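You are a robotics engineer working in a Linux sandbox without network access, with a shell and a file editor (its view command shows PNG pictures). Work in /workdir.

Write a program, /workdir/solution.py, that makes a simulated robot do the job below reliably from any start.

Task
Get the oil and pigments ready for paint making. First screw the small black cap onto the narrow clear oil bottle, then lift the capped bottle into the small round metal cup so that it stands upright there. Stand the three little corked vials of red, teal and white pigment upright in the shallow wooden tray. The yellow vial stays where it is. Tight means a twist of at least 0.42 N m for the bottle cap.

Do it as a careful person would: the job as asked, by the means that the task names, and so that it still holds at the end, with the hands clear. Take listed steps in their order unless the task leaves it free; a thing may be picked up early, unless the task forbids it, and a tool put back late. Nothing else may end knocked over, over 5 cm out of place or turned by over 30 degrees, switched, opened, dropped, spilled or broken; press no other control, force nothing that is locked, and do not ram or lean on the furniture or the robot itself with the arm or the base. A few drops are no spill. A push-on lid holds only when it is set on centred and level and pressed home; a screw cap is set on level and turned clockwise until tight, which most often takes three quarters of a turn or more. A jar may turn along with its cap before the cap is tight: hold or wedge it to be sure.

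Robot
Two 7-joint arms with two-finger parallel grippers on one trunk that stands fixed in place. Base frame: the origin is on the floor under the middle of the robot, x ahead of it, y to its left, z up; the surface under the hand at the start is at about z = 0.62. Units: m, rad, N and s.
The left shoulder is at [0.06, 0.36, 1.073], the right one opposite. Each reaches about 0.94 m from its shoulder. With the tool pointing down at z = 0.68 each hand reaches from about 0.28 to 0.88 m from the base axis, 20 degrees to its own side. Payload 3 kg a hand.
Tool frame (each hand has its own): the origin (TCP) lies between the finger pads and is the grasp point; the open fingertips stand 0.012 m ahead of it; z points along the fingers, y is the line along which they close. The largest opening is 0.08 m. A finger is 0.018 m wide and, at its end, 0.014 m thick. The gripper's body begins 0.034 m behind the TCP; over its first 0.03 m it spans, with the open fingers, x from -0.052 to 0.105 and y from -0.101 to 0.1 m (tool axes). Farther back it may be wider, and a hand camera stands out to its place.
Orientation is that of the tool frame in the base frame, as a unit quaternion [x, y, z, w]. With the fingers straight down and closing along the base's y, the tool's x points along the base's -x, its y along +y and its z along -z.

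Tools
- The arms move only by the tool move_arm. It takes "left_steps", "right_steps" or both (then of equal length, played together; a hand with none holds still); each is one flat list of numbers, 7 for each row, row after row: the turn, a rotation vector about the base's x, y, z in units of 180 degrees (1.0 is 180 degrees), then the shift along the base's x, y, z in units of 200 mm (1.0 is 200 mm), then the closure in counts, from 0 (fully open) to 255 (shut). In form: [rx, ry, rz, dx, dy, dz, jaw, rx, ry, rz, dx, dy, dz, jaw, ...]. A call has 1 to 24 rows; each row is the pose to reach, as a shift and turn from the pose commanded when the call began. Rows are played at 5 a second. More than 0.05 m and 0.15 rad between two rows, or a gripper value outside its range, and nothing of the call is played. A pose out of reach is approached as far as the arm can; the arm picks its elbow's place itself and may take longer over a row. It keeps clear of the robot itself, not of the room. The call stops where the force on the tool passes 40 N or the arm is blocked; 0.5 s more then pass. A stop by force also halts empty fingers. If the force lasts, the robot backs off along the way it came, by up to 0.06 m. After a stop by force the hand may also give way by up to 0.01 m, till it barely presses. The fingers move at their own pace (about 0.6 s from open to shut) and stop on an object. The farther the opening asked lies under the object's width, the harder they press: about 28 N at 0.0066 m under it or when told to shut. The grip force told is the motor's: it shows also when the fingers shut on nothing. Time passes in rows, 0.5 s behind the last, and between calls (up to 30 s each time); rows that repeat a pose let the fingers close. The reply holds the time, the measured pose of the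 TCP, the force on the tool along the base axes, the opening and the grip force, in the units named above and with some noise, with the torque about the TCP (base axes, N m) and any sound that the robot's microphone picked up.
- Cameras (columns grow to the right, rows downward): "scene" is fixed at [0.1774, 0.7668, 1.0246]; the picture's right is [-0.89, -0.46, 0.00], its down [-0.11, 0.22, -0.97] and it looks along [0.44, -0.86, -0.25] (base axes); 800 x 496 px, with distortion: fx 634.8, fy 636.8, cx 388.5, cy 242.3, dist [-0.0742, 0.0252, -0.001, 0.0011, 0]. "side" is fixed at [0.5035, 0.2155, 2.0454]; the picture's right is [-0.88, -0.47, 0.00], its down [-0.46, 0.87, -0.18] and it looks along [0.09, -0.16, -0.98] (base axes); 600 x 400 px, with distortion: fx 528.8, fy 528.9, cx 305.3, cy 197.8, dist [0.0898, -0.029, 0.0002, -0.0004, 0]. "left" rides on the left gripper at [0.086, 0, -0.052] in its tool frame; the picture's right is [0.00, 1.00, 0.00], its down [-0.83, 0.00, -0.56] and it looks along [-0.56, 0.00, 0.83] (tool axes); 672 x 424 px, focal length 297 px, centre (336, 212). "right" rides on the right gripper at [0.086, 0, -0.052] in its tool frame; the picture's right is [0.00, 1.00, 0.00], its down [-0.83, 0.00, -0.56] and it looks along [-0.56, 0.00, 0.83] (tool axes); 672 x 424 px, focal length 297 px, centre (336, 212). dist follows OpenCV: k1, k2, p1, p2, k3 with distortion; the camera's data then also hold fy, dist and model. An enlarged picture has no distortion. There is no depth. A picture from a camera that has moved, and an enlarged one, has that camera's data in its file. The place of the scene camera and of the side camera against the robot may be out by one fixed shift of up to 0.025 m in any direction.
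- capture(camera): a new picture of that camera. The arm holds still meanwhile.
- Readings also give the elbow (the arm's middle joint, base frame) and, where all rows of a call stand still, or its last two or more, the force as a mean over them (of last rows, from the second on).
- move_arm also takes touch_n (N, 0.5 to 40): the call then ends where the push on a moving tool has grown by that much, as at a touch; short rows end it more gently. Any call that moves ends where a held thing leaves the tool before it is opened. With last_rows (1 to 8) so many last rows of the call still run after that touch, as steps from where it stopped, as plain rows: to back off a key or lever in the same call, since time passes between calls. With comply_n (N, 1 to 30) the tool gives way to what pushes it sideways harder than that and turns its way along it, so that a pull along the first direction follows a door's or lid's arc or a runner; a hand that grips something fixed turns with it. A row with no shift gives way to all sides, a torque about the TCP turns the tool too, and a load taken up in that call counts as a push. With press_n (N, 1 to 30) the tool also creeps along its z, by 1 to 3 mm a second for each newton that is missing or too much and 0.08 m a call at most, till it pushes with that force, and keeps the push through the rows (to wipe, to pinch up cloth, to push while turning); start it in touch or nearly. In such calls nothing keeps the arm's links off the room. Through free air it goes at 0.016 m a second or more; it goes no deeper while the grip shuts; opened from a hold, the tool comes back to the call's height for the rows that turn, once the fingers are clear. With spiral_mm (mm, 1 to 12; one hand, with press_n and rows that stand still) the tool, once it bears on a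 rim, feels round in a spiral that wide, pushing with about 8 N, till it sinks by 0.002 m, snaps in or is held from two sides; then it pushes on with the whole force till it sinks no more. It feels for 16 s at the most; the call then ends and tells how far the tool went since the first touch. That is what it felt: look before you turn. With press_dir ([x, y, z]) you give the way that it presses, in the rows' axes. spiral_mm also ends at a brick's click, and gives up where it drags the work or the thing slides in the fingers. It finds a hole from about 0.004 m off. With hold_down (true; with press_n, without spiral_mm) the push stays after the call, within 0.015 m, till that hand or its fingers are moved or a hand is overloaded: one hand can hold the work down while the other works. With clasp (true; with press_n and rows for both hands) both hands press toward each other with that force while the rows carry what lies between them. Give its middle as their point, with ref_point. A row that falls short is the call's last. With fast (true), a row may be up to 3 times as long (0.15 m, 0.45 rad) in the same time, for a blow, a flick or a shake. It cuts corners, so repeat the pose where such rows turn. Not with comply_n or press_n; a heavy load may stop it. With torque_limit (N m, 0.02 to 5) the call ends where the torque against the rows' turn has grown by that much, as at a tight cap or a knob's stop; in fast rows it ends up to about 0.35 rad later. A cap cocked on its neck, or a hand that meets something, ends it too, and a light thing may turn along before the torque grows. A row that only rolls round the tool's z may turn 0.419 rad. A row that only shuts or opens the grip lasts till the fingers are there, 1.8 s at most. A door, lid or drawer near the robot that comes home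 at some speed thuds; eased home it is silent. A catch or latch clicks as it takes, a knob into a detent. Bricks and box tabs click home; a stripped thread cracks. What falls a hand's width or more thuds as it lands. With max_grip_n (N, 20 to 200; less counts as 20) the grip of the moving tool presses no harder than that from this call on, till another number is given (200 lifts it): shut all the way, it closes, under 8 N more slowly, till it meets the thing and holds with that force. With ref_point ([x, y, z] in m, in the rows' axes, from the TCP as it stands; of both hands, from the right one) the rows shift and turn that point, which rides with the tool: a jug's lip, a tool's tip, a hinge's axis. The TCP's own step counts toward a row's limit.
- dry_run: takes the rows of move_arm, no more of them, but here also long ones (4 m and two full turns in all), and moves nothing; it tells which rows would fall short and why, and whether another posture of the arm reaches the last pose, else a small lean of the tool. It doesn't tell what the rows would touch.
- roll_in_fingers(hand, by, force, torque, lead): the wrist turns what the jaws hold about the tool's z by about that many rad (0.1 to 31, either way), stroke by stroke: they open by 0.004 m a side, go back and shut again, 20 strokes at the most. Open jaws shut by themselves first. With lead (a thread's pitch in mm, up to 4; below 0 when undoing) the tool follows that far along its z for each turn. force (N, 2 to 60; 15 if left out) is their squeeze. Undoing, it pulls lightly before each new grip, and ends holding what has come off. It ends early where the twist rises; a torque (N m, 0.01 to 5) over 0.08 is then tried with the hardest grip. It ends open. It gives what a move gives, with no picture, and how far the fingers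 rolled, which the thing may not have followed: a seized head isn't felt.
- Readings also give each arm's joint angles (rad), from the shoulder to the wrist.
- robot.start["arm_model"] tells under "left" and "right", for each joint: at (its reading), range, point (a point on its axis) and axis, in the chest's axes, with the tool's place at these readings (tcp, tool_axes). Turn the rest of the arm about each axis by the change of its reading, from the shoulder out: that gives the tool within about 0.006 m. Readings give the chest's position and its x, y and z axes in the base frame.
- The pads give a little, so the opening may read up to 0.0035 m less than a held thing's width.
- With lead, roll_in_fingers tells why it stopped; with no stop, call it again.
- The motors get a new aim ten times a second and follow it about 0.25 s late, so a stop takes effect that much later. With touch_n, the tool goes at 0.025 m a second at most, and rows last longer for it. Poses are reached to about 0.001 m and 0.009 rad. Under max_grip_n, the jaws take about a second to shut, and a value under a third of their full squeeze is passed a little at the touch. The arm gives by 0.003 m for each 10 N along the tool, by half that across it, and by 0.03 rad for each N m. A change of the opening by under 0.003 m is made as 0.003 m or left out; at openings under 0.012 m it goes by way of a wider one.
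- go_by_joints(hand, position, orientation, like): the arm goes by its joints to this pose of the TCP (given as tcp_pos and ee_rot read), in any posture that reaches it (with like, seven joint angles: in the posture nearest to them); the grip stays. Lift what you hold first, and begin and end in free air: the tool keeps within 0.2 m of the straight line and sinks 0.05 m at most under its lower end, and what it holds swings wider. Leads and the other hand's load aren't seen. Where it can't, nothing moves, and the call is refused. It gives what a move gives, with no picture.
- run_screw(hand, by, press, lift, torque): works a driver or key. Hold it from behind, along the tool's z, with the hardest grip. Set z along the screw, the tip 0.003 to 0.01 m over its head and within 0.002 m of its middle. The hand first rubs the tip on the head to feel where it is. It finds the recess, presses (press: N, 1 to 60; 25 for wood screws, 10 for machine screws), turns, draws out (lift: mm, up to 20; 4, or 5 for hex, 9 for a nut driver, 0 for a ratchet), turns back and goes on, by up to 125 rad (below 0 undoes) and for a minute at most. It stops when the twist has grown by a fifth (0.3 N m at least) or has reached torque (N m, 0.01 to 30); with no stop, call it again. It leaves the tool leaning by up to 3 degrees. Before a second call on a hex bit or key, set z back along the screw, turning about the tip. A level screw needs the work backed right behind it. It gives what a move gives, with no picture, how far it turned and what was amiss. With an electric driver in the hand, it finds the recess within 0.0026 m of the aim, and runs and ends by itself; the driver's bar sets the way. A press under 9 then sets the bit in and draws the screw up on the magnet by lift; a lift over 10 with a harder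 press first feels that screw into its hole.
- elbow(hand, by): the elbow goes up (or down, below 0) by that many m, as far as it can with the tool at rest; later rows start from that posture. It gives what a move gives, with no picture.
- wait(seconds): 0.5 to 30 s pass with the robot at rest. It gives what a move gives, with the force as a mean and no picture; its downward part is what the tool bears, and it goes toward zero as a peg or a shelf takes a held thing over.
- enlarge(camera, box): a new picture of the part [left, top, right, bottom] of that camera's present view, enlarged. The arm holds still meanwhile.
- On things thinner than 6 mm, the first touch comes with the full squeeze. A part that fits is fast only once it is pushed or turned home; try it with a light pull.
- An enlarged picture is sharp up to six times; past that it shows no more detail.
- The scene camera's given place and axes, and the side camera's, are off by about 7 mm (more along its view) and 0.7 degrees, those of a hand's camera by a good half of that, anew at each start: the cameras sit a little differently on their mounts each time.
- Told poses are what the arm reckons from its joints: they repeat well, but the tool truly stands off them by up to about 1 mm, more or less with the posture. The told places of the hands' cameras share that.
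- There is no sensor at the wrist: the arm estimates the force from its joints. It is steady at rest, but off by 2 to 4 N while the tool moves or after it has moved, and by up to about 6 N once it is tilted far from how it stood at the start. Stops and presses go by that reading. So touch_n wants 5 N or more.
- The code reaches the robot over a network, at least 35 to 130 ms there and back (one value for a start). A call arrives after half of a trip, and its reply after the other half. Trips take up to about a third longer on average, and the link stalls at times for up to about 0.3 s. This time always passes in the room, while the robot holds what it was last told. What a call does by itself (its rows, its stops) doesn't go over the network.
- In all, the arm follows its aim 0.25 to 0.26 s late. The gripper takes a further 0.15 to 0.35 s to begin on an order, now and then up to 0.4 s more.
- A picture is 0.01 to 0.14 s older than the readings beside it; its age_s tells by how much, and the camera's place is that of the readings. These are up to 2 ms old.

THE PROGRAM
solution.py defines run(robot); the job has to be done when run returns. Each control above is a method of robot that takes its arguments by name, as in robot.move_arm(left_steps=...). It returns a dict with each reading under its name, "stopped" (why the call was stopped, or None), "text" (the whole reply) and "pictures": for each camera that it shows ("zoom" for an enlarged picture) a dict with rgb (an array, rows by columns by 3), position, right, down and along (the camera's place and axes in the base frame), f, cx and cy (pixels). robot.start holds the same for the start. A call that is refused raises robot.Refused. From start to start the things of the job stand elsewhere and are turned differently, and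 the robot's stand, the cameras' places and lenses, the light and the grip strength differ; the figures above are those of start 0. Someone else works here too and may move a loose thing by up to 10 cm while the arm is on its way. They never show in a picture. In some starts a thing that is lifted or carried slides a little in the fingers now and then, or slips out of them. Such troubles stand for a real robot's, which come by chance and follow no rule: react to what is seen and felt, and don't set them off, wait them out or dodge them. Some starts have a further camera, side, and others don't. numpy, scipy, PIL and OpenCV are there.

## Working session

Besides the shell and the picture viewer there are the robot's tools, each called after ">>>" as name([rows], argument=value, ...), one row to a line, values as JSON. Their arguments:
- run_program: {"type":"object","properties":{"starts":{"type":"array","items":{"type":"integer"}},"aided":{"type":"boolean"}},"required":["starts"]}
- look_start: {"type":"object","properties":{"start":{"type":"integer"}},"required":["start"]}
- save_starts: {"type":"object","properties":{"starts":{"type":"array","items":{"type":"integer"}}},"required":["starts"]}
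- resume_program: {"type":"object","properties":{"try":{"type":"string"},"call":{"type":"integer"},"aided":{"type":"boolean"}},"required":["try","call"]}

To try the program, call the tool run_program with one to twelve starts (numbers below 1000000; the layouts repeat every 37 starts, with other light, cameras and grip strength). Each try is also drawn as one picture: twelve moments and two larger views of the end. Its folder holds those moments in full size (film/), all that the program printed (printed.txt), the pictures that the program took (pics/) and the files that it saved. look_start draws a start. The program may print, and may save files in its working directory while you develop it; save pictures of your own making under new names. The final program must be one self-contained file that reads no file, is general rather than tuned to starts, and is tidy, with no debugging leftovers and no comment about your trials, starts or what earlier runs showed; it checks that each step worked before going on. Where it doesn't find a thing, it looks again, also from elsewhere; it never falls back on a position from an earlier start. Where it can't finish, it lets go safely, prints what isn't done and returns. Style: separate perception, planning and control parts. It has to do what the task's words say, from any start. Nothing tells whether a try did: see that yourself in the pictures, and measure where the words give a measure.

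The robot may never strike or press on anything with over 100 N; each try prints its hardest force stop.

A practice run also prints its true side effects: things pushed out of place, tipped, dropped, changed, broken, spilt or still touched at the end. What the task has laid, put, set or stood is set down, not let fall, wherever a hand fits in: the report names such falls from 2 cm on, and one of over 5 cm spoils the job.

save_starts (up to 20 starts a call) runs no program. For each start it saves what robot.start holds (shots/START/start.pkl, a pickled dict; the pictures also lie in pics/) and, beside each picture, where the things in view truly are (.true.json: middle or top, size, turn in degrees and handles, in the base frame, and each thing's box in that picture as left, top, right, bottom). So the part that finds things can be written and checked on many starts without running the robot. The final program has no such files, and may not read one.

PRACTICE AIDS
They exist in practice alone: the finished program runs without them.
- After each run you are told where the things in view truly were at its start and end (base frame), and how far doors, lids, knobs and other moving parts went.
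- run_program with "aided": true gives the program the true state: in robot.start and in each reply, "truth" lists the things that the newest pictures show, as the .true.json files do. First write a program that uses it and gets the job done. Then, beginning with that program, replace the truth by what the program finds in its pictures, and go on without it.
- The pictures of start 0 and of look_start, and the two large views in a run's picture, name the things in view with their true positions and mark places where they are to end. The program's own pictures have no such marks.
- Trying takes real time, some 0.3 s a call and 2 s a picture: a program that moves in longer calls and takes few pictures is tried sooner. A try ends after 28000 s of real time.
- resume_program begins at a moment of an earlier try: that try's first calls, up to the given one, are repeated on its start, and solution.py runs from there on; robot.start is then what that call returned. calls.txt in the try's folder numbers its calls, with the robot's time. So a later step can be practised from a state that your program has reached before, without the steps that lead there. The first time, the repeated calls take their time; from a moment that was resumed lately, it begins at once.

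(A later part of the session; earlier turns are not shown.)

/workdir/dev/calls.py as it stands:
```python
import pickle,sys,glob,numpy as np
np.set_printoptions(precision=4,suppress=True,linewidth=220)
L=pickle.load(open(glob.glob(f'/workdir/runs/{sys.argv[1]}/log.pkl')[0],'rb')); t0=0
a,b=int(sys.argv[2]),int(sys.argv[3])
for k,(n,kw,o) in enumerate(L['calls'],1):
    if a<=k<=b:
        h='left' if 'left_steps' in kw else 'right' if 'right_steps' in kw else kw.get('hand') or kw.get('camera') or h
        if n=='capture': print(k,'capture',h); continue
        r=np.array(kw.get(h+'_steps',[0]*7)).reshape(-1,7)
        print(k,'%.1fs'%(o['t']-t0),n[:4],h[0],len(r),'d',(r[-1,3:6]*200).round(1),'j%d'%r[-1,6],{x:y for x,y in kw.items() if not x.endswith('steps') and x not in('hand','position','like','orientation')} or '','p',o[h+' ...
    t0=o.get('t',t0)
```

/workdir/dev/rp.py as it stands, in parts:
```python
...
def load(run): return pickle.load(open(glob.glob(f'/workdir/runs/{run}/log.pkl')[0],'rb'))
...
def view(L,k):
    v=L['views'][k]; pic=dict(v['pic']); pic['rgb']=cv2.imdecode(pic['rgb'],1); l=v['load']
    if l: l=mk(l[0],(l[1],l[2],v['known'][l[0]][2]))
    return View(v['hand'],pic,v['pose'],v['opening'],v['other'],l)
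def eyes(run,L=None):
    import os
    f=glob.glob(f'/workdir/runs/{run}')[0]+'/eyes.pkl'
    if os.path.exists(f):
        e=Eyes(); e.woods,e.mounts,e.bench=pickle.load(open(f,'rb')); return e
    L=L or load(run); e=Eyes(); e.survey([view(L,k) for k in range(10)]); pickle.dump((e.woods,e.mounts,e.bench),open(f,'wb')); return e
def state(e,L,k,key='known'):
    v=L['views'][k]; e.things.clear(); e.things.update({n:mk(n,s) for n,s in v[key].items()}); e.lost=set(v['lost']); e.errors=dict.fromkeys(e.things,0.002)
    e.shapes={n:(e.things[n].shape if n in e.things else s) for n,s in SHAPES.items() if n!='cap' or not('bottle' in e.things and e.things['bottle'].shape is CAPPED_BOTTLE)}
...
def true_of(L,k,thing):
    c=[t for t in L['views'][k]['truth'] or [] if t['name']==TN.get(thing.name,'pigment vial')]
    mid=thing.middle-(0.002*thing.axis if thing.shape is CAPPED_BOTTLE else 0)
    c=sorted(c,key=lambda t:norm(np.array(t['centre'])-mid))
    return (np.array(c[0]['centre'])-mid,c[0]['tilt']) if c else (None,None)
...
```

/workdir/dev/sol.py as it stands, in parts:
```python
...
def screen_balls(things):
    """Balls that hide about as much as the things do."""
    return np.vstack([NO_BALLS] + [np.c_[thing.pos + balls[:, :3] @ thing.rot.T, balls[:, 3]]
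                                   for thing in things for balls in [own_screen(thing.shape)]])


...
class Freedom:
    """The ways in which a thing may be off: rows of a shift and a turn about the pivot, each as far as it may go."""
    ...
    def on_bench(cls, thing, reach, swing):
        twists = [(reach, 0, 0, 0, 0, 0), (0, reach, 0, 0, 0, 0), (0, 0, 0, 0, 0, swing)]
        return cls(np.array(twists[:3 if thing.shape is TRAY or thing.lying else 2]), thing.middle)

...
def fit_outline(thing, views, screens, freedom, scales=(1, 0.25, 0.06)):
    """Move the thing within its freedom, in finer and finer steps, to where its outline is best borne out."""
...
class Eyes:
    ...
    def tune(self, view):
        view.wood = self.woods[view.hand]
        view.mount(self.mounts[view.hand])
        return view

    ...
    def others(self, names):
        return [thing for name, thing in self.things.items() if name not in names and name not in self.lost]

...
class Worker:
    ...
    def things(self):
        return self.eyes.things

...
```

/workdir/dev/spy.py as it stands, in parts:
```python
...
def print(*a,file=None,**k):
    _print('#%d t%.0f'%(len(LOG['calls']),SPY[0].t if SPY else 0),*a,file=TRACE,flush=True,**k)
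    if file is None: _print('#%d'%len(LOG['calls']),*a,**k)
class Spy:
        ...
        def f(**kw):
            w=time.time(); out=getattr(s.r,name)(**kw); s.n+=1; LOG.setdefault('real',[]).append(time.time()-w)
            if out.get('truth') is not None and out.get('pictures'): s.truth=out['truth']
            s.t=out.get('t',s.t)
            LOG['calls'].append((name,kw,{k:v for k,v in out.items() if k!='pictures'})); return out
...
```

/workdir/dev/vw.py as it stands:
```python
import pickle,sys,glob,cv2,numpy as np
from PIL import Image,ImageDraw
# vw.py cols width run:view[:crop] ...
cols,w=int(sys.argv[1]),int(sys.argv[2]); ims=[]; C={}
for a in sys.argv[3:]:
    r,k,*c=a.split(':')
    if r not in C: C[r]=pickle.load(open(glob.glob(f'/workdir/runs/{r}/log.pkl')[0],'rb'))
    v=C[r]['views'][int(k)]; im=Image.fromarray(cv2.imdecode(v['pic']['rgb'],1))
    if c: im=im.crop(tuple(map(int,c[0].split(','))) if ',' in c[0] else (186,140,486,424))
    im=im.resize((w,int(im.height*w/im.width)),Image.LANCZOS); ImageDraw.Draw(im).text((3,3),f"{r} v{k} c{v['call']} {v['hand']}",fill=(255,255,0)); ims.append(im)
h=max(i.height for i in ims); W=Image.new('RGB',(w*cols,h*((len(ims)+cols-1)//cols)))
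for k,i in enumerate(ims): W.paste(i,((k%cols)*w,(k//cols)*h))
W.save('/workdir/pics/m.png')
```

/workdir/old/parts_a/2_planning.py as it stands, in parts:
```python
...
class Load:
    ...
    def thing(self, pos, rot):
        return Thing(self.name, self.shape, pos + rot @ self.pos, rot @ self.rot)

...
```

```bash
cd /workdir && sed -n 1,290p parts/1_perception.py
```

```text
# ======================================================================================
# Perception: pictures and the cameras' mounts
# ======================================================================================

NO_BALLS = np.zeros((0, 4))


def sample(image, pixels):
    """The image's values at pixels of any batch shape, interpolated; zero outside the image."""
    flat = np.ascontiguousarray(pixels, np.float32).reshape(-1, pixels.shape[-2], 2)
    return cv2.remap(image, flat, None, cv2.INTER_LINEAR).reshape(pixels.shape[:-1] + image.shape[2:])


def bench_grid(step):
    """Points that cover all of the bench's plane within the robot's sight."""
    x, y = np.meshgrid(np.arange(0.15, 1.25, step), np.arange(-0.75, 0.75, step), indexing="ij")
    return np.stack([x, y, np.full_like(x, BENCH_Z)], -1)


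def box_corners(low, high):
    return np.array(np.meshgrid(*zip(low, high))).reshape(3, -1).T


class View:
    """One picture of a hand's camera, with what stood in front of it."""

    def __init__(self, hand, picture, pose, opening, other_arm, load):
        self.hand, self.pose, self.opening, self.other_arm, self.load = hand, pose, opening, other_arm, load
        red, green, blue = np.moveaxis(np.log(cv2.GaussianBlur(picture["rgb"].astype(np.float32), (0, 0), 0.6) + 8), -1, 0)
        self.colour = np.stack([(red + green + blue) / 3, red - green, green - blue], -1)
        self.focal, self.centre = picture["f"], np.array([picture["cx"], picture["cy"]]) - 0.5
        self.told_origin = np.array(picture["position"])
        self.told_axes = Rotation.from_matrix(np.stack([picture[key] for key in ("right", "down", "along")], 1)).as_matrix()
        self.mount(np.zeros(6))
        self.clear, self.wood = self.beside_fingers(), np.zeros(3, np.float32)

    def mount(self, error):
        """Correct the camera's told place by a shift and a turn in its own axes."""
        self.origin, self.axes = self.told_origin + self.told_axes @ error[:3], self.told_axes @ turn(error[3:])

    def project(self, points):
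        local = (points - self.origin) @ self.axes
        return self.centre + self.focal * local[..., :2] / np.maximum(local[..., 2:], 1e-3)

    def on_plane(self, pixels, height):
        rays = np.concatenate([(pixels - self.centre) / self.focal, np.ones_like(pixels[..., :1])], -1) @ self.axes.T
        return self.origin + rays * (height - self.origin[2]) / np.minimum(rays[..., 2:], -1e-3)

    def beside_fingers(self):
        """A mask of the pixels that the hand's own fingers leave free."""
        clear = np.pad(np.ones(np.subtract(self.colour.shape[:2], 6), np.float32), 3)
        gap, (pos, rot) = self.opening / 2, self.pose
        tip = box_corners((-0.0105, gap - 0.001, -0.011), (0.0105, gap + 0.016, 0.0135))
        root = box_corners((-0.012, gap + 0.004, -0.05), (0.012, gap + 0.031, -0.032))
        for side in (-1, 1):
            hull = cv2.convexHull(self.project(pos + np.vstack([tip, root]) * (1, side, 1) @ rot.T).astype(np.int32))
            cv2.fillConvexPoly(clear, hull, 0.0)
        return clear

    def shows(self, points, balls=NO_BALLS):
        """Which points lie in the picture, hidden neither by the arms nor by the balls."""
        balls = np.vstack([self.other_arm, balls])
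        rays, centres = points - self.origin, balls[:, :3] - self.origin
        along = unit(rays) @ centres.T
        hidden = (along > 0) & (along < norm(rays)[..., None]) & (norm(centres) ** 2 - along ** 2 < balls[:, 3] ** 2)
        return (sample(self.clear, self.project(points)) > 0.99) & ~hidden.any(-1)

    def painted(self, paint, points):
        """How much the picture looks like that paint at the points, from 0 to 1."""
        return likeness(paint, sample(self.colour, self.project(points)) - self.wood)


def wood_colour(views):
    """The usual colour of the bench's middle in these views."""
    grid = bench_grid(0.01)
    middle = grid[(np.abs(grid[..., :2] - (0.65, 0.0)) < (0.2, 0.35)).all(-1)]
    return np.median(np.vstack([sample(view.colour, view.project(middle))[view.shows(middle)] for view in views]), axis=0)


def likeness(paint, colour):
    """How much colours look like a paint. They are logs of brightness, red/green and green/blue, less the wood's."""
    light, red, yellow = np.moveaxis(colour, -1, 0)
    plain = ramp(np.abs(red), 0.45, 0.3) * ramp(np.abs(yellow), 0.55, 0.4)
    grey = -red - yellow
    return {
        "wood": lambda: ramp(np.hypot(red, yellow), 0.14, 0.06) * ramp(light, -0.8, -0.5),
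        "bench": lambda: ramp(grey, 0.22, 0.12) * ramp(grey, -0.3, -0.2) * plain * ramp(light, -1.0, -0.7),
        "red": lambda: ramp(red, 0.2, 0.4),
        "teal": lambda: ramp(-red, 0.25, 0.45),
        "yellow": lambda: ramp(yellow - red, 0.3, 0.5),
        "white": lambda: plain * ramp(grey, 0.04, 0.14) * ramp(light, -0.8, -0.55),
        "cork": lambda: plain * ramp(grey, 0.02, -0.08),
        "tray": lambda: plain * ramp(grey, -0.02, -0.1),
        "metal": lambda: plain * ramp(grey, 0.15, 0.28) * ramp(light, -1.4, -1.1),
        "oil": lambda: plain * ramp(grey, 0.08, 0.18) * ramp(light, 0.1, -0.1),
        "glass": lambda: plain * ramp(grey, -0.04, 0.04),
        "ring": lambda: plain * ramp(light, -0.25, -0.6),
        "black": lambda: plain * np.maximum(ramp(light, -0.55, -0.85), ramp(grey, 0.2, 0.3) * ramp(light, 0.3, 0.0)),
    }[paint]()


class Calibration:
    """Finds how the hands' cameras sit on their mounts by matching the bench's grain between views."""
    STEP, PATCH = 0.0015, 20
    MOUNT_SPREAD, POSE_SPREAD = (0.004, 0.004, 0.009, 0.007, 0.007, 0.007), (0.0005,) * 3 + (0.001,) * 3

    def __init__(self, views):
        self.views, self.grid = views, bench_grid(self.STEP)
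        self.spreads = np.array(self.MOUNT_SPREAD * 2 + self.POSE_SPREAD * len(views))

    def grain(self, view):
        """The bench's fine texture as seen from above, and where it shows."""
        pixels = view.project(self.grid)
        wood = cv2.erode(np.float32(view.painted("wood", self.grid) * sample(view.clear, pixels) > 0.5), np.ones((9, 9)))
        light = sample(view.colour[..., 0], pixels) * wood
        fine, broad = (cv2.GaussianBlur(light, (0, 0), size) / (cv2.GaussianBlur(wood, (0, 0), size) + 1e-4)
                       for size in (1.2, 5))
        return np.clip(fine - broad, -0.04, 0.04) * wood, wood

    def match(self, patch, around):
        """Where the patch lies in a wider one, in cells from its middle, and how sure that is; or None."""
        scores = cv2.matchTemplate(around, patch, cv2.TM_CCOEFF_NORMED)
        peak = np.array(np.unravel_index(scores.argmax(), scores.shape))
        if scores.max() < 0.6 or peak.min() < 1 or peak.max() > len(scores) - 2:
            return None
        near = scores[peak[0] - 1:peak[0] + 2, peak[1] - 1:peak[1] + 2].astype(float)
        slope = np.array([near[2, 1] - near[0, 1], near[1, 2] - near[1, 0]]) / 2
        skew = (near[0, 2] + near[2, 0] - near[0, 0] - near[2, 2]) / 4
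        bend = np.array([[2 * near[1, 1] - near[0, 1] - near[2, 1], skew], [skew, 2 * near[1, 1] - near[1, 0] - near[1, 2]]])
        if np.linalg.eigvalsh(bend)[0] < 0.004:
            return None
        return peak - len(scores) // 2 + np.linalg.solve(bend, slope), np.linalg.cholesky(bend / (1.05 - near[1, 1])).T

    def matches(self, reach):
        """Rows of (first view, second view, pixel in the first, pixel in the second, weight)."""
        grains, rows, wide = [self.grain(view) for view in self.views], [], self.PATCH + reach
        cells = list(product(*(range(wide, size - wide, 30) for size in self.grid.shape[:2])))
        for a, b in combinations(range(len(self.views)), 2):
            for i, j in cells if self.views[a].hand == self.views[b].hand or (a + b) % 3 == 0 else ():
                patch, around = (np.s_[i - half:i + half + 1, j - half:j + half + 1] for half in (self.PATCH, wide))
                found = (min(grains[a][1][patch].mean(), grains[b][1][patch].mean()) > 0.95
                         and self.match(grains[a][0][patch], grains[b][0][around]))
                if found:
                    rows.append((a, b, self.views[a].project(self.grid[i, j]),
                                 self.views[b].project(self.grid[i, j] + self.STEP * np.r_[found[0], 0]), found[1]))
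        return rows

    def misfit(self, errors, first, second, first_pixels, second_pixels, weights):
        errors, apart = (errors * self.spreads).reshape(-1, 6), np.zeros((len(first), 2))
        for k, view in enumerate(self.views):
            view.mount(errors[HANDS.index(view.hand)] + errors[2 + k])
            apart[first == k] += view.on_plane(first_pixels[first == k], BENCH_Z)[:, :2]
            apart[second == k] -= view.on_plane(second_pixels[second == k], BENCH_Z)[:, :2]
        return (weights @ apart[..., None]).ravel() / 0.0005

    def solve(self):
        """The error of each hand's camera mount, as a shift and a turn."""
        errors, nudges = np.zeros(len(self.spreads)), np.eye(len(self.spreads))
        for reach, tolerances in ((14, (8, 4, 2, 1, 0.5)), (4, (1, 1, 1))):
            columns = [np.array(column) for column in zip(*self.matches(reach))]
            for tolerance in tolerances if columns else ():
                misfit = self.misfit(errors, *columns)
                slopes = np.stack([self.misfit(errors + 1e-3 * nudge, *columns) - misfit for nudge in nudges]) / 1e-3
                weighted = slopes * 0.1 / (1 + (misfit / tolerance) ** 2)
                errors -= np.linalg.solve(weighted @ slopes.T + nudges, weighted @ misfit + errors)
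        return dict(zip(HANDS, (errors * self.spreads).reshape(-1, 6)))


# ======================================================================================
# Perception: fitting the things' outlines to the pictures
# ======================================================================================

@dataclass(frozen=True)
class Part:
    """A convex part of a thing: its corners, and the paint that shows that deep inside its outline.

    A hole has its paint around it, at a negative depth.
    """
    corners: np.ndarray
    paint: str
    depth: float
    samples: int
    opaque: bool = False

    def ball(self, thing):
        middle = self.corners.mean(0)
        return np.r_[thing.pos + thing.rot @ middle, 0.95 * norm(self.corners - middle).max()]


def drum(radius, bottom, top):
    around = np.linspace(0, 2 * np.pi, 32, endpoint=False)
    return np.array([(radius * np.cos(a), radius * np.sin(a), z) for z in sorted({bottom, top}) for a in around])


RING = Part(drum(0.0166, 0.15, 0.152), "ring", 0.0015, 48)
LID = Part(drum(0.0166, 0.1555, 0.171), "black", 0.004, 64, opaque=True)
BOTTLE_BODY = [Part(drum(0.0297, 0.097, 0.097), "oil", 0.006, 32), Part(drum(0.0308, 0.004, 0.11), "glass", 0.004, 32)]
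PARTS = {
    CAP: [Part(drum(0.0165, 0.0, 0.0154), "black", 0.004, 64)],
    CUP: [Part(drum(0.0365, 0.06, 0.06), "metal", 0.005, 48), Part(drum(0.04, 0.06, 0.06), "metal", 0.006, 48)],
    TRAY: [Part(box_corners((-0.0813, -0.0663, 0.0), (0.0813, 0.0663, 0.0297)), "tray", 0.004, 160),
           Part(box_corners((-0.0772, -0.0622, 0.029), (0.0772, 0.0622, 0.029)), "tray", -0.002, 80)],
    OPEN_BOTTLE: [RING, Part(drum(0.0134, RING_HEIGHT, RING_HEIGHT), "ring", -0.0015, 32)] + BOTTLE_BODY,
    CAPPED_BOTTLE: [LID, RING] + BOTTLE_BODY,
}
CORK = Part(drum(0.0094, 0.045, 0.056), "cork", 0.004, 32, opaque=True)


def parts_of(thing):
    """A thing's parts; the opaque ones hide those after them."""
    if thing.shape is VIAL:
        return [CORK, Part(drum(0.0114, 0.045, 0.045), thing.name, 0.004, 16), Part(drum(0.011, 0.0, 0.045), thing.name, 0.005, 56)]
    if thing.shape is CAPPED_BOTTLE and thing.lying:
        return [LID, Part(drum(0.0308, 0.004, 0.11), "glass", 0.004, 96)]
    return PARTS[thing.shape]


def own_screen(shape):
    if shape is TRAY:
        corners = (TRAY_HALF - TRAY_WALL / 2) * np.array([(1, 1), (-1, 1), (-1, -1), (1, -1), (1, 1)])
        return np.array([(*spot, z, 0.009) for side in zip(corners, corners[1:])
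                         for spot in np.linspace(*side, 10, endpoint=False) for z in (0.008, 0.022)])
    return np.array([(0.0, 0.0, z, 1.15 * radius) for radius, bottom, top in shape.stack
                     for z in np.linspace(bottom, top, 3 + int((top - bottom) / radius))[1:-1]])


def screen_balls(things):
    """Balls that hide about as much as the things do."""
    return np.vstack([NO_BALLS] + [np.c_[thing.pos + balls[:, :3] @ thing.rot.T, balls[:, 3]]
                                   for thing in things for balls in [own_screen(thing.shape)]])


def outline(view, thing, part):
    """Points along a part's outline in a view, and the directions in the picture that lead outward from them."""
    corners = thing.pos + part.corners @ thing.rot.T
    loop = corners[cv2.convexHull(view.project(corners).astype(np.float32), returnPoints=False)[:, 0]]
    loop = np.vstack([loop, loop[:1]])
    way = np.r_[0, np.cumsum(norm(np.diff(unit(loop - view.origin), axis=0)))]
    at = way[-1] * (np.arange(part.samples) + np.array([[0.3], [0.5], [0.7]])) / part.samples
    behind, points, ahead = np.stack([np.interp(at, way, column) for column in loop.T], -1)
    return points, unit(view.project(ahead) - view.project(behind))[:, ::-1] * (1, -1)


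@dataclass
class Freedom:
    """The ways in which a thing may be off: rows of a shift and a turn about the pivot, each as far as it may go."""
    twists: np.ndarray
    pivot: np.ndarray

    @classmethod
    def on_bench(cls, thing, reach, swing):
        twists = [(reach, 0, 0, 0, 0, 0), (0, reach, 0, 0, 0, 0), (0, 0, 0, 0, 0, swing)]
        return cls(np.array(twists[:3 if thing.shape is TRAY or thing.lying else 2]), thing.middle)

    @classmethod
    def in_fingers(cls, thing, pos, rot):
        zero = np.zeros(3)
        twists = [np.r_[0.006 * np.cross(rot[:, 1], UP), zero], np.r_[0.014 * UP, zero], np.r_[zero, 0.15 * rot[:, 1]]]
        return cls(np.array(twists[:2 if thing.shape is CAP else 3]), pos)

    def moved(self, thing, amounts):
        shift, spin = np.split(amounts @ self.twists, 2)
        return replace(thing, pos=self.pivot + shift + turn(spin) @ (thing.pos - self.pivot), rot=turn(spin) @ thing.rot)

    def slopes(self, view, points, outward):
        """By how many pixels each twist moves each point of an outline outward."""
        moves = self.twists[:, None, :3] + np.cross(self.twists[:, None, 3:], points - self.pivot)
        return 100 * ((view.project(points + 0.01 * moves) - view.project(points)) * outward).sum(-1).T


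def edge_evidence(view, part, points, stride, reach):
    """For each point of an outline: how much the picture looks like the part's edge, at strides across it."""
    pixels = view.project(points)[:, None] + np.arange(-reach - 8, reach + 9)[:, None] * stride[:, None]
    colours = sample(view.colour, pixels)
    light = np.exp(colours[..., 0])
    step = (((light[:, 6:-2] - light[:, 2:-6]) / cv2.blur(light, (13, 1))[:, 4:-4]) ** 2
            + ((colours[:, 8:, 1:] - colours[:, :-8, 1:]) ** 2).sum(-1))
    edge = (step / (cv2.dilate(step, np.ones((1, 9))) + 0.05 ** 2))[:, 4:-4]
    inward = (part.depth * view.focal / norm(points - view.origin))[:, None, None] * unit(stride)[:, None]
    pixels = pixels[:, 8:-8]
    deep, shallow, outside = (likeness(part.paint, sample(view.colour, pixels + way * inward) - view.wood)
                              for way in (-1, -0.25, 1))
    return edge * np.maximum(deep, shallow) * (1 - 0.4 * outside) * sample(view.clear, pixels)


def read_outlines(thing, views, screens, freedom, scale):
    """For each part in each view: the evidence across its visible outline, and how the freedom moves that outline."""
    for view in views:
        balls = screens
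        for part in parts_of(thing):
```

```bash
cd /workdir && sed -n 290,540p parts/1_perception.py
```

```text
        for part in parts_of(thing):
            points, outward = outline(view, thing, part)
            shown = view.shows(points, balls)
            if shown.sum() >= 4:
                points, outward = points[shown], outward[shown]
                stride = np.maximum(0.5, 0.0003 * view.focal / ((points - view.origin) @ view.axes[:, 2:]))
                slopes = freedom.slopes(view, points, outward) / stride
                reach = int(min(scale * np.abs(slopes).sum(1).max(), 300)) + 3
                yield edge_evidence(view, part, points, stride * outward, reach), slopes
            if part.opaque:
                balls = np.vstack([balls, part.ball(thing)])


@dataclass
class Fit:
    """A thing laid onto the pictures: the share of its outline found, how many whole outlines showed, and its error."""
    thing: Thing
    score: float
    shown: float
    error: float


def fit_outline(thing, views, screens, freedom, scales=(1, 0.25, 0.06)):
    """Move the thing within its freedom, in finer and finer steps, to where its outline is best borne out."""
    axes = len(freedom.twists)
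    steps = np.array(list(product(np.linspace(-1, 1, 15), repeat=axes)))
    amounts = np.zeros(axes)
    for scale in scales:
        trials, total, count = amounts + scale * steps, 0.0, 1e-9
        for evidence, slopes in read_outlines(freedom.moved(thing, amounts), views, screens, freedom, scale):
            spread = int(scale * np.abs(slopes).sum(1).mean() / 14)
            evidence = cv2.GaussianBlur(cv2.dilate(evidence, np.ones((1, 2 * spread + 1))), (7, 1), 1.5)
            index = np.rint(scale * steps @ slopes.T).astype(int) + evidence.shape[1] // 2
            total = total + evidence[np.arange(len(slopes)), index.clip(0, evidence.shape[1] - 1)].sum(1)
            count += len(slopes)
        amounts = trials[np.argmax(total / count - 0.12 * norm(trials) ** 2)]
    return judge(freedom.moved(thing, amounts), views, screens, freedom)


def judge(thing, views, screens, freedom):
    """How well the thing's outline is borne out, on the whole and in the direction where it is least so."""
    read = list(read_outlines(thing, views, screens, freedom, 0.0))
    if not read:
        return Fit(thing, 0.0, 0.0, np.inf)
    borne = np.concatenate([evidence[:, 1:-1].max(1) for evidence, _ in read])
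    slopes = np.vstack([slopes for _, slopes in read])[:, :2] / norm(freedom.twists[:2, :3])
    angles = np.radians(np.arange(0, 180, 15))
    weights = (slopes @ [np.cos(angles), np.sin(angles)]) ** 2 + 1.0
    whole = sum(part.samples for part in parts_of(thing))
    return Fit(thing, (borne @ weights / weights.sum(0)).min(), len(borne) / whole,
               np.sqrt(whole / ((borne + 1e-6) @ weights).min()))


def wrong_way_round(cap, view, screens):
    """Whether a near view shows the cap's hollow where its smooth top should be, or the reverse."""
    sight = view.origin - cap.middle
    facing = cap.axis @ unit(sight)
    rings = cap.pos + np.array([drum(radius, 0, 0) for radius in (0.012, 0.015)]) @ cap.rot.T
    rings = rings + CAP.height * cap.axis * (facing > 0)
    shown = view.shows(rings, screens).all(0)
    if abs(facing) < 0.5 or norm(sight) > 0.2 or shown.mean() < 0.6:
        return False
    inner, rim = sample(view.colour[..., 0], view.project(rings))[:, shown]
    return (np.median(np.abs(rim - inner)) > 0.25) == (facing > 0)


# ======================================================================================
# Perception: the bench, and keeping track of the things on it
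# ======================================================================================

CELL = 0.005
FOUND, GONE = 0.38, 0.2
MARKS = {VIAL: (None, 0.024, 0.012), CAP: ("ring", 0.008, 0.017), CUP: ("metal", 0.06, 0.04),
         TRAY: ("tray", 0.015, 0.0825), OPEN_BOTTLE: ("oil", 0.08, 0.032), CAPPED_BOTTLE: ("ring", 0.163, 0.017)}


def votes(views, paint, points, screens=NO_BALLS):
    """The share of the views that see that paint at each point, among those that show the point."""
    shown = np.array([view.shows(points, screens) for view in views])
    return (shown * [view.painted(paint, points) for view in views]).sum(0) / (shown.sum(0) + 1e-3)


def disc_mean(image, radius):
    cells = np.arange(-int(radius / CELL), int(radius / CELL) + 1)
    disc = np.hypot(*np.meshgrid(cells, cells)) <= radius / CELL
    return cv2.filter2D(image, -1, disc / disc.sum(), borderType=cv2.BORDER_CONSTANT)


def blobs(image, radius):
    """How much each cell is the middle of a round blob of that radius."""
    return 2 * disc_mean(image, radius) - 2 * disc_mean(image, 1.4 * radius + CELL)


def find_bench(views):
    """The bench's edges, from where the views agree on wood, and the fan, from its round white foot."""
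    grid = bench_grid(CELL)
    bare = votes(views, "bench", grid) > 0.7
    rows, columns = (np.flatnonzero(count > share * count.max())[[0, -1]]
                     for count, share in ((bare.sum(1), 0.15), (bare.sum(0), 0.35)))
    bench = Bench(*grid[rows, columns, :2])
    feet = blobs(votes(views, "white", grid + 0.01 * UP), FAN_FOOT) * bench.holds(grid, FAN_FOOT / 2)
    if feet.max() > 0.5:
        bench.fan = grid[np.unravel_index(feet.argmax(), feet.shape)][:2]
    return bench


def find_clutter(views, bench, things):
    """The footprints of whatever else covers the bench."""
    grid = bench_grid(CELL)
    covered = (votes(views, "bench", grid + 0.022 * UP, screen_balls(things)) < 0.7) & bench.holds(grid, 0.0)
    for thing in things:
        covered &= thing_gap(thing, grid) > 0.025
    if bench.fan is not None:
        covered &= norm(grid[..., :2] - bench.fan) > FAN_FOOT + 0.02
    boxes = cv2.connectedComponentsWithStats(cv2.morphologyEx(np.uint8(covered), cv2.MORPH_OPEN, np.ones((11, 11))))[2][1:]
    return tuple((grid[top, left, :2] - 0.01, grid[top + height - 1, left + width - 1, :2] + 0.01)
                 for left, top, width, height, _ in boxes)


def stances(shape):
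    """The ways in which a thing may stand or, having fallen, lie: groups of rotations."""
    if shape is TRAY:
        return [yawed(np.radians(np.arange(0, 180, 15.0)))]
    lying = yawed(np.radians(np.arange(0, 180 if shape is CAP else 360, 20.0))) @ turn((0.0, np.pi / 2, 0.0))
    return [np.eye(3)[None]] + [lying] * (shape is not CUP)


class Eyes:
    """What is known of the bench and the things on it, kept up to date from the hands' cameras."""

    def __init__(self):
        self.shapes, self.things, self.errors = dict(SHAPES), {}, {}
        self.lost = set(SHAPES)
        self.bench = None
        self.woods, self.mounts = dict.fromkeys(HANDS, np.zeros(3, np.float32)), dict.fromkeys(HANDS, np.zeros(6))

    def tune(self, view):
        view.wood = self.woods[view.hand]
        view.mount(self.mounts[view.hand])
        return view

    def survey(self, views):
        """Learn the cameras' colours and mounts, then find the bench and everything on it."""
        self.woods = {hand: wood_colour([view for view in views if view.hand == hand]) for hand in HANDS}
        self.mounts = Calibration(list(map(self.tune, views))).solve()
        self.bench = find_bench(list(map(self.tune, views)))
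        self.search(views, ())
        self.bench.clutter = find_clutter(views, self.bench, self.others(()))

    def others(self, names):
        return [thing for name, thing in self.things.items() if name not in names and name not in self.lost]

    def note(self, thing, error):
        self.things[thing.name], self.errors[thing.name] = thing, max(error, 0.0012)
        self.lost.discard(thing.name)

    def dropped(self, thing):
        self.things[thing.name] = self.rested(thing)
        self.lost.add(thing.name)

    def capped(self):
        """From now on the cap is a part of the bottle."""
        self.shapes["bottle"] = self.things["bottle"].shape = CAPPED_BOTTLE
        del self.shapes["cap"], self.things["cap"]
        self.lost.discard("cap")

    def rested(self, thing):
        """The thing as it comes to rest: on an end or on its side, on the bench, in the tray or the cup, or on the neck."""
        floor = BENCH_Z
        thing = thing.turned(aligning(thing.axis, unit(thing.axis * ((1, 1, 0) if thing.lying else UP))))
        for holder in self.others([thing.name]):
            local = holder.local(thing.middle)[:2]
            if holder.shape is TRAY and (np.abs(local) < TRAY_HALF).all():
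                floor += TRAY_FLOOR
            if holder.shape is CUP and norm(local) < CUP.radius:
                floor += CUP_FLOOR
            if holder.shape is OPEN_BOTTLE and thing.shape is CAP and norm(local) < 0.01:
                floor += NECK_TOP - SEATED
        return replace(thing, pos=thing.pos + (floor - thing.sole()[2]) * UP)

    def candidates(self, name, rots, views, screens):
        """The thing in those rotations at the spots where the views show a blob of its paint."""
        shape, grid = self.shapes[name], bench_grid(CELL)
        paint, height, radius = MARKS[shape]
        lying = rots[0, 2, 2] < 0.5
        marks = votes(views, paint or name, grid + (shape.radius if lying else height) * UP, screens)
        strength = cv2.GaussianBlur(blobs(marks, radius), (0, 0), 0.3 * radius / CELL) * self.bench.holds(grid, 0.0)
        peaks = np.flatnonzero((strength == cv2.dilate(strength, np.ones((9, 9)))) & (strength > 0.08))
        spots = grid.reshape(-1, 3)[peaks[np.argsort(-strength.flat[peaks])]]
        spots = [spot for spot in spots if self.has_room(name, spot)][:3 if len(rots) > 1 else 8]
        spots += [bottle.pos for bottle in self.others(()) if shape is CAP and bottle.shape is OPEN_BOTTLE and not lying]
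        return [self.rested(Thing(name, shape, spot - height * rot[:, 2], rot)) for spot in spots for rot in rots]

    def has_room(self, name, spot):
        others = [thing for thing in self.others([name]) if thing.shape is not TRAY and (name, thing.name) != ("bottle", "cup")]
        bench = self.bench if name in self.things else replace(self.bench, clutter=())
        return room_gap(bench, spot + 0.018 * UP) > -0.01 and all(
            thing_gap(thing, np.r_[spot[:2], thing.middle[2]]) > 0.004 for thing in others)

    def search(self, views, skip, reach=np.inf):
        """Seek the lost things in the views, that far from where they were. Returns the names of those found."""
        found = set()
        for name in [name for name in self.shapes if name in self.lost and name not in skip]:
            screens = screen_balls(self.others({name, *skip}) + [view.load for view in views if view.load])
            fits = []
            for rots in stances(self.shapes[name]):
                if max((fit.score for fit in fits), default=0) < 0.7:
                    rough = [fit_outline(thing, views, screens, Freedom.on_bench(thing, 0.018 + thing.shape.radius / 10, 0.2), (1,))
                             for thing in self.candidates(name, rots, views, screens)
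                             if norm((thing.pos - self.things.get(name, thing).pos)[:2]) < reach]
                    for fit in sorted(rough, key=lambda fit: -fit.score * min(fit.shown, 1))[:3]:
                        thing = self.rested(fit.thing)
                        fits.append(fit_outline(thing, views, screens, Freedom.on_bench(thing, 0.008, 0.1)))
                    fits = [fit for fit in fits if fit.shown > 0.7 and fit.score > FOUND + 0.2 / fit.shown]
            if fits:
                best = max(fits, key=lambda fit: fit.score)
                self.note(best.thing, best.error)
                self.bench.clutter = tuple(box for box in self.bench.clutter if box_gap(best.thing.middle[:2], *box) > -0.01)
                found.add(name)
        return found

    def update(self, view, skip):
        """Check each thing in the view. Returns the names of those seen; those plainly gone count as lost."""
        seen = set()
        for thing in self.others(skip):
            screens = screen_balls(self.others({thing.name, *skip}) + [view.load] * bool(view.load))
            fit = fit_outline(thing, [view], screens, Freedom.on_bench(thing, 0.012, 0.1))
            if fit.shown > 0.35 and fit.score > FOUND and fit.error < 0.004:
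                seen.add(thing.name)
                before, shift = self.errors[thing.name], fit.thing.pos - thing.pos
                share = before ** 2 / (before ** 2 + fit.error ** 2) if norm(shift) < 4 * np.hypot(before, fit.error) else 1
                thing = replace(thing, pos=thing.pos + share * shift,
                                rot=turn(share * turn_between(thing.rot, fit.thing.rot)) @ thing.rot)
                if thing.shape is CAP and wrong_way_round(fit.thing, view, screens):
                    thing = thing.turned(turn(np.pi * thing.rot[:, 0]))
                self.note(thing, min(before, fit.error))
            elif fit.shown > 0.6 and fit.score < GONE:
                self.lost.add(thing.name)
        return seen

    def measure_load(self, view):
        """The carried thing as it lies in the fingers now."""
        load, (pos, rot) = view.load, view.pose
        still = fit_outline(load, [view], NO_BALLS, Freedom(np.c_[0.0012 * rot.T, np.zeros((3, 3))], pos), (1,))
        slid = fit_outline(replace(load, pos=load.pos - 0.008 * UP), [view], NO_BALLS, Freedom.in_fingers(load, pos, rot))
        return slid.thing if slid.error < 0.0038 and slid.score > max(0.28, still.score + 0.12) else load
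```

```bash
cd /workdir && python3 dev/vw.py 3 600 025_start104:15 025_start104:16 025_start104:17 025_start104:18 025_start104:19 025_start104:21 025_start104:22 025_start104:27 025_start104:43 && python3 dev/calls.py 025_start104 17 60 | cut -c1-220; cd dev; python3 - <<'E'
from rp import *
L=load('025_start104')
for k in range(10,30):
    v=L['views'][k]; t=[x for x in v['truth'] or [] if 'linseed' in x['name']]
    print(k,v['hand'],v['call'],round(v['t']),v['known']['bottle'][0],t and (t[0]['centre'],t[0]['tilt']))
E
```

```text
17 capture right
18 32.3s go_b l 1 d [0 0 0] j0  p [0.5794, 0.4026, 0.8565] F [0.8, -0.3, -0.3] T [-0.11, 0.22, -0.07] op 0.08 
19 capture left
20 3.8s move l 13 d [  0.   -0.2 -75. ] j102 {'touch_n': 10} p [0.5791, 0.4021, 0.781] F [-0.2, 1.2, 1.7] T [-0.1, 0.05, -0.01] op 0.0481 
21 capture left
22 1.4s move l 1 d [0. 0. 0.] j255  p [0.5792, 0.4028, 0.7811] F [-0.1, 1.4, 2.0] T [-0.04, 0.07, -0.05] op 0.0278 
23 1.6s move l 3 d [ 0.  0. 30.] j255  p [0.5791, 0.4025, 0.8108] F [-0.6, 0.3, 0.3] T [-0.01, -0.14, -0.03] op 0.0 stopped in row 3 (left hand): the held thing left the tool; the commanded p
24 1.2s move l 3 d [0. 0. 0.] j255  p [0.5791, 0.4025, 0.8107] F [-0.6, 0.3, 0.4] T [-0.01, -0.13, -0.03] op 0.0 
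25 1.0s move l 1 d [0. 0. 0.] j216  p [0.5791, 0.4025, 0.8108] F [-0.6, 0.3, 0.4] T [0.01, -0.13, -0.03] op 0.0119 
26 2.5s go_b l 1 d [0 0 0] j0  p [0.4198, 0.3399, 1.0799] F [1.3, -0.8, -1.9] T [0.19, 0.08, 0.27] op 0.0119 
27 capture left
28 capture right
29 16.0s go_b l 1 d [0 0 0] j0  p [0.5782, 0.4021, 0.856] F [0.7, 0.4, -0.3] T [-0.13, 0.19, 0.07] op 0.0119 
30 capture left
31 3.8s move l 13 d [  0.   0. -75.] j102 {'touch_n': 10} p [0.5782, 0.4021, 0.7815] F [0.3, 0.0, 0.4] T [0.06, -0.17, -0.1] op 0.0481 
32 capture left
33 1.4s move l 1 d [0. 0. 0.] j255  p [0.5779, 0.4021, 0.7806] F [-0.9, -0.2, 0.2] T [0.07, -0.2, -0.06] op 0.0278 
34 1.6s move l 3 d [ 0.  0. 30.] j255  p [0.5775, 0.4022, 0.8107] F [1.0, 0.7, -2.4] T [-0.11, 0.15, 0.05] op 0.0278 
35 1.6s move l 7 d [-116.2  -35.1    0. ] j255  p [0.4852, 0.3741, 0.8116] F [0.4, -0.9, 0.3] T [0.22, 0.01, 0.18] op 0.0 stopped in row 6 (left hand): the held thing left the tool; the commanded p
36 1.2s move l 3 d [0. 0. 0.] j255  p [0.4852, 0.3742, 0.8114] F [1.0, -0.8, 0.1] T [0.14, 0.08, 0.04] op 0.0 
37 1.0s move l 1 d [0. 0. 0.] j216  p [0.4852, 0.3742, 0.8114] F [1.0, -0.9, 0.1] T [0.16, 0.1, 0.03] op 0.0119 
38 2.1s go_b l 1 d [0 0 0] j0  p [0.4196, 0.34, 1.0804] F [-1.0, -0.1, 0.1] T [0.05, -0.11, 0.07] op 0.0119 
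39 capture left
40 capture right
41 12.6s go_b l 1 d [0 0 0] j0  p [0.5325, 0.3844, 0.8561] F [-0.2, 0.0, 0.3] T [0.1, -0.1, -0.09] op 0.0119 
42 capture left
43 2.3s go_b l 1 d [0 0 0] j0  p [0.4197, 0.3399, 1.0795] F [-0.7, 0.2, 0.9] T [0.08, 0.04, -0.09] op 0.0119 
44 11.8s go_b l 1 d [0 0 0] j0  p [0.5233, 0.3736, 0.856] F [0.8, 1.1, 1.1] T [-0.02, -0.03, -0.15] op 0.0119 
45 capture left
46 2.6s go_b l 1 d [0 0 0] j0  p [0.42, 0.3401, 1.0799] F [1.5, 0.5, -1.3] T [-0.11, 0.24, 0.03] op 0.0119 
47 10.2s go_b l 1 d [0 0 0] j0  p [0.5179, 0.364, 0.8559] F [-0.3, 0.2, 1.3] T [0.05, -0.02, -0.1] op 0.0119 
48 capture left
49 2.2s go_b l 1 d [0 0 0] j0  p [0.42, 0.3401, 1.0804] F [0.4, 0.3, 0.0] T [0.0, 0.05, 0.11] op 0.0119 
50 9.3s go_b l 1 d [0 0 0] j0  p [0.509, 0.3543, 0.856] F [0.0, -0.1, 0.6] T [-0.03, -0.01, -0.07] op 0.0119 
51 capture left
52 1.5s move l 1 d [-2.5 -6.3  0. ] j102  p [0.506, 0.3479, 0.8561] F [0.7, 0.2, 0.5] T [0.21, -0.08, -0.02] op 0.0481 
53 3.5s move l 13 d [  0.   0. -75.] j102 {'touch_n': 10} p [0.5059, 0.3474, 0.7805] F [0.9, 0.8, 0.6] T [-0.12, 0.15, 0.13] op 0.0481 
54 capture left
55 2.0s move l 6 d [ 0.  0. 75.] j102  p [0.5056, 0.3477, 0.8559] F [1.3, 0.2, -0.3] T [0.03, 0.07, 0.06] op 0.0481 
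56 2.0s go_b l 1 d [0 0 0] j0  p [0.4195, 0.34, 1.08] F [-0.4, -0.9, 1.1] T [0.17, -0.03, 0.09] op 0.0481 
57 8.2s go_b l 1 d [0 0 0] j0  p [0.5095, 0.3379, 0.8554] F [-0.1, 0.9, -0.1] T [0.08, 0.07, 0.11] op 0.0481 
58 capture left
59 2.2s go_b l 1 d [0 0 0] j0  p [0.4198, 0.3398, 1.0797] F [0.3, 0.2, 1.3] T [-0.02, 0.11, 0.03] op 0.0481 
60 10.1s go_b l 1 d [0 0 0] j0  p [0.499, 0.3278, 0.856] F [0.2, 0.5, 1.5] T [-0.26, -0.04, -0.13] op 0.0481 
10 left 19 52 [0.579 0.403 0.62 ] ([0.579, 0.402, 0.704], 0)
11 left 21 56 [0.579 0.403 0.62 ] ([0.579, 0.402, 0.704], 0)
12 left 27 64 [0.579 0.403 0.62 ] ([0.578, 0.402, 0.704], 0)
13 right 28 64 [0.578 0.402 0.62 ] ([0.578, 0.402, 0.704], 0)
14 left 30 80 [0.578 0.402 0.62 ] ([0.578, 0.402, 0.704], 0)
15 left 32 83 [0.578 0.402 0.62 ] ([0.578, 0.402, 0.704], 0)
16 left 39 92 [0.486 0.374 0.62 ] ([0.527, 0.383, 0.704], 1)
17 right 40 92 [0.532 0.384 0.62 ] ([0.527, 0.384, 0.704], 1)
18 left 42 105 [0.532 0.384 0.62 ] ([0.519, 0.375, 0.704], 1)
19 left 45 119 [0.523 0.374 0.62 ] ([0.514, 0.362, 0.704], 1)
20 left 48 132 [0.517 0.364 0.62 ] ([0.511, 0.355, 0.704], 1)
21 left 51 143 [0.509 0.354 0.62 ] ([0.507, 0.343, 0.704], 1)
22 left 54 148 [0.506 0.347 0.62 ] ([0.505, 0.337, 0.704], 1)
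23 left 58 160 [0.509 0.338 0.62 ] ([0.503, 0.329, 0.704], 1)
24 left 61 173 [0.499 0.328 0.62 ] ([0.497, 0.319, 0.704], 1)
25 left 64 186 [0.495 0.316 0.62 ] ([0.496, 0.306, 0.704], 1)
26 left 67 191 [0.494 0.308 0.62 ] ([0.493, 0.3, 0.705], 1)
27 left 71 207 [0.499 0.302 0.62 ] ([0.492, 0.299, 0.704], 1)
28 right 75 223 [0.49 0.3  0.62] ([0.488, 0.298, 0.704], 1)
29 right 77 227 [0.49 0.3  0.62] ([0.486, 0.299, 0.704], 1)
```

View /workdir/pics/m.png

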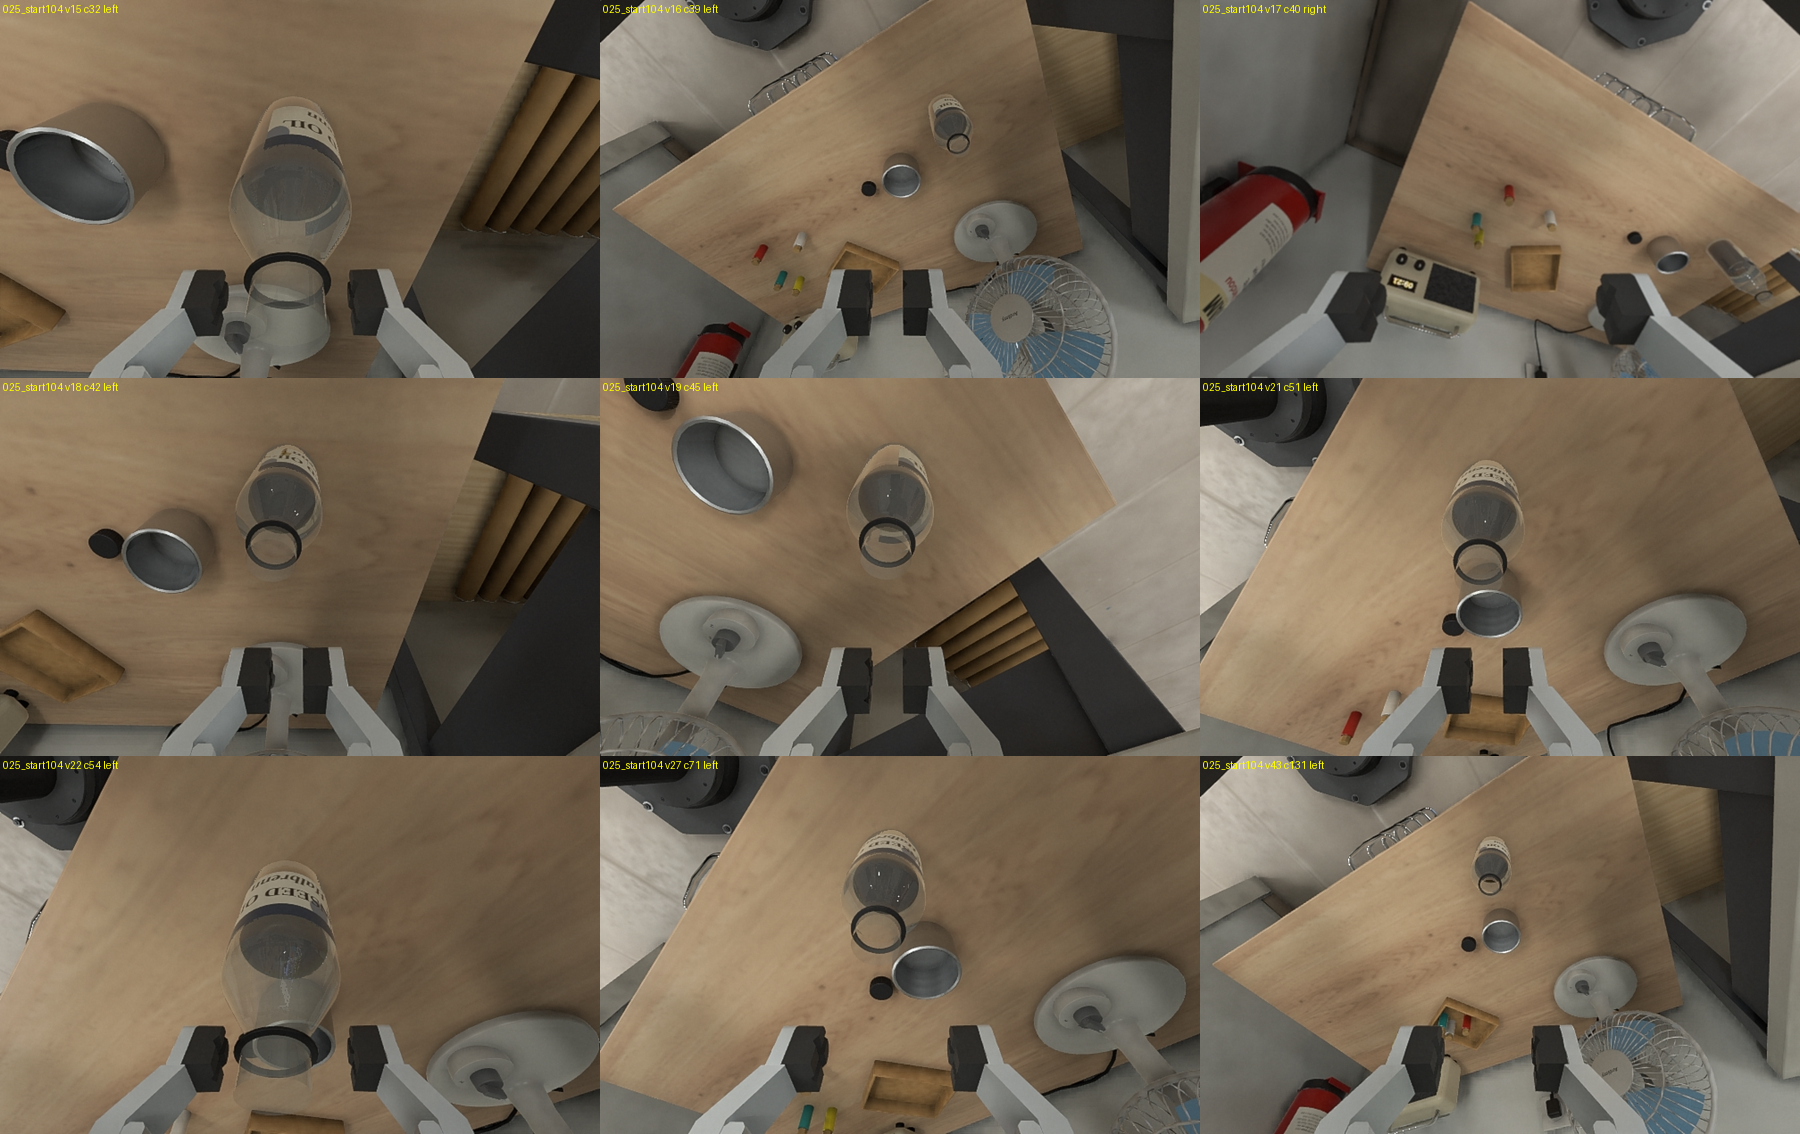

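```bash
cd /workdir && cat runs/025_start103/trace.txt; cat runs/025_start14/trace.txt | grep -v "height 0\|height -0"
```

```text
#17 t19 pick bottle left tilt30 [0.677 0.282 0.781] c1.3
#25 t60 Trouble: the bottle slipped out of the fingers
#28 t64 overview
#29 t64   v13 bottle found [0.677 0.28  0.704] [0. 0. 1.]
#30 t64 pick bottle left tilt30 [0.677 0.28  0.781] c1.3
#39 t95 set_down left [0.582 0.222 0.62 ]
#41 t99    height 0.1
#44 t102 hold_bottle None left tilt-88 [0.58  0.225 0.688] c0.0
#55 t120 pick cap right tilt0 [0.61  0.111 0.634] c0.7
#68 t144    height 2.0
#68 t144 screw_cap right
#92 t188 pick bottle right tilt15 [0.582 0.22  0.784] c0.5
#103 t204 set_down right [0.749 0.11  0.628]
#106 t210    height 0.4
#109 t213 pick white right tilt-28 [ 0.613 -0.064  0.658] c1.1
#120 t234 set_down right [ 0.832 -0.06   0.625]
#123 t239    height 0.6
#127 t242 Trouble: the white is not to be seen where it was
#129 t247 overview
#130 t247   v38 white found [ 0.833 -0.062  0.654] [0. 0. 1.]
#131 t247 pick teal right tilt15 [0.551 0.057 0.655] c0.5
#140 t269   v42 slid teal [ 4.   0.  15.2] tilt 1
#141 t269 Trouble: the teal has slid in the fingers
#141 t269 put_aside right
#144 t272 set_down right [ 0.682 -0.038  0.62 ]
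#146 t276    height 1.2
#152 t284 pick teal right tilt15 [ 0.683 -0.038  0.655] c0.5
#161 t305 set_down right [ 0.789 -0.047  0.625]
#163 t310    height 0.2
#166 t313 pick red right tilt15 [ 0.432 -0.152  0.655] c0.6
#179 t344 set_down right [ 0.794 -0.079  0.625]
#182 t351    height 0.0
#185 t354 overview
#192 t365 END views 58 sim 365 real 1224
#17 t22 pick bottle left tilt0 [0.479 0.291 0.781] c0.0
#25 t63 set_down left [0.532 0.257 0.62 ]
#30 t70 hold_bottle None left tilt-88 [0.529 0.26  0.688] c0.0
#41 t87 pick cap right tilt0 [0.56  0.11  0.634] c1.2
#56 t112 screw_cap right
#78 t158 pick bottle right tilt15 [0.531 0.256 0.784] c0.5
#89 t172 set_down right [0.657 0.089 0.628]
#94 t181 pick red right tilt38 [ 0.642 -0.139  0.66 ] c2.2
#106 t201 set_down right [0.803 0.03  0.625]
#112 t210 pick white right tilt15 [ 0.754 -0.195  0.655] c0.7
#125 t232 set_down right [0.78  0.007 0.625]
#130 t240 pick teal right tilt-15 [ 0.519 -0.319  0.655] c0.5
#146 t267 set_down right [0.759 0.028 0.625]
#152 t276 overview
#159 t286 END views 48 sim 286 real 976
```

```bash
cd /workdir && export OMP_NUM_THREADS=1 OPENBLAS_NUM_THREADS=1 && python3 dev/vw.py 3 600 025_start103:35 025_start103:36 025_start103:37 && cd dev && python3 - <<'E'
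from rp import *
L=load('025_start103'); e=eyes('025_start103',L)
for k in (35,36,37):
    v=e.tune(view(L,k)); state(e,L,k); t=e.things['white']; print(k,L['views'][k]['call'],v.hand,t.pos,true_of(L,k,t))
    sc=screen_balls(e.others({'white'})); f=fit_outline(t,[v],sc,Freedom.on_bench(t,0.012,0.1)); print(f.score,f.shown,f.error,f.thing.pos-t.pos)
E
```

```text
35 120 right [ 0.615 -0.066  0.62 ] (array([-0.064,  0.124, -0.   ]), 0)
0.0 0.0 inf [0. 0. 0.]
36 126 right [ 0.833 -0.059  0.625] (array([-0.001, -0.   , -0.001]), 0)
0.37400374455667124 0.75 0.0008631082404174875 [-0.004 -0.002  0.   ]
37 127 left [ 0.833 -0.059  0.625] (array([-0.001, -0.   , -0.001]), 0)
0.7570847801384404 0.8461538461538461 0.004254934265062667 [-0.001 -0.002  0.   ]
```

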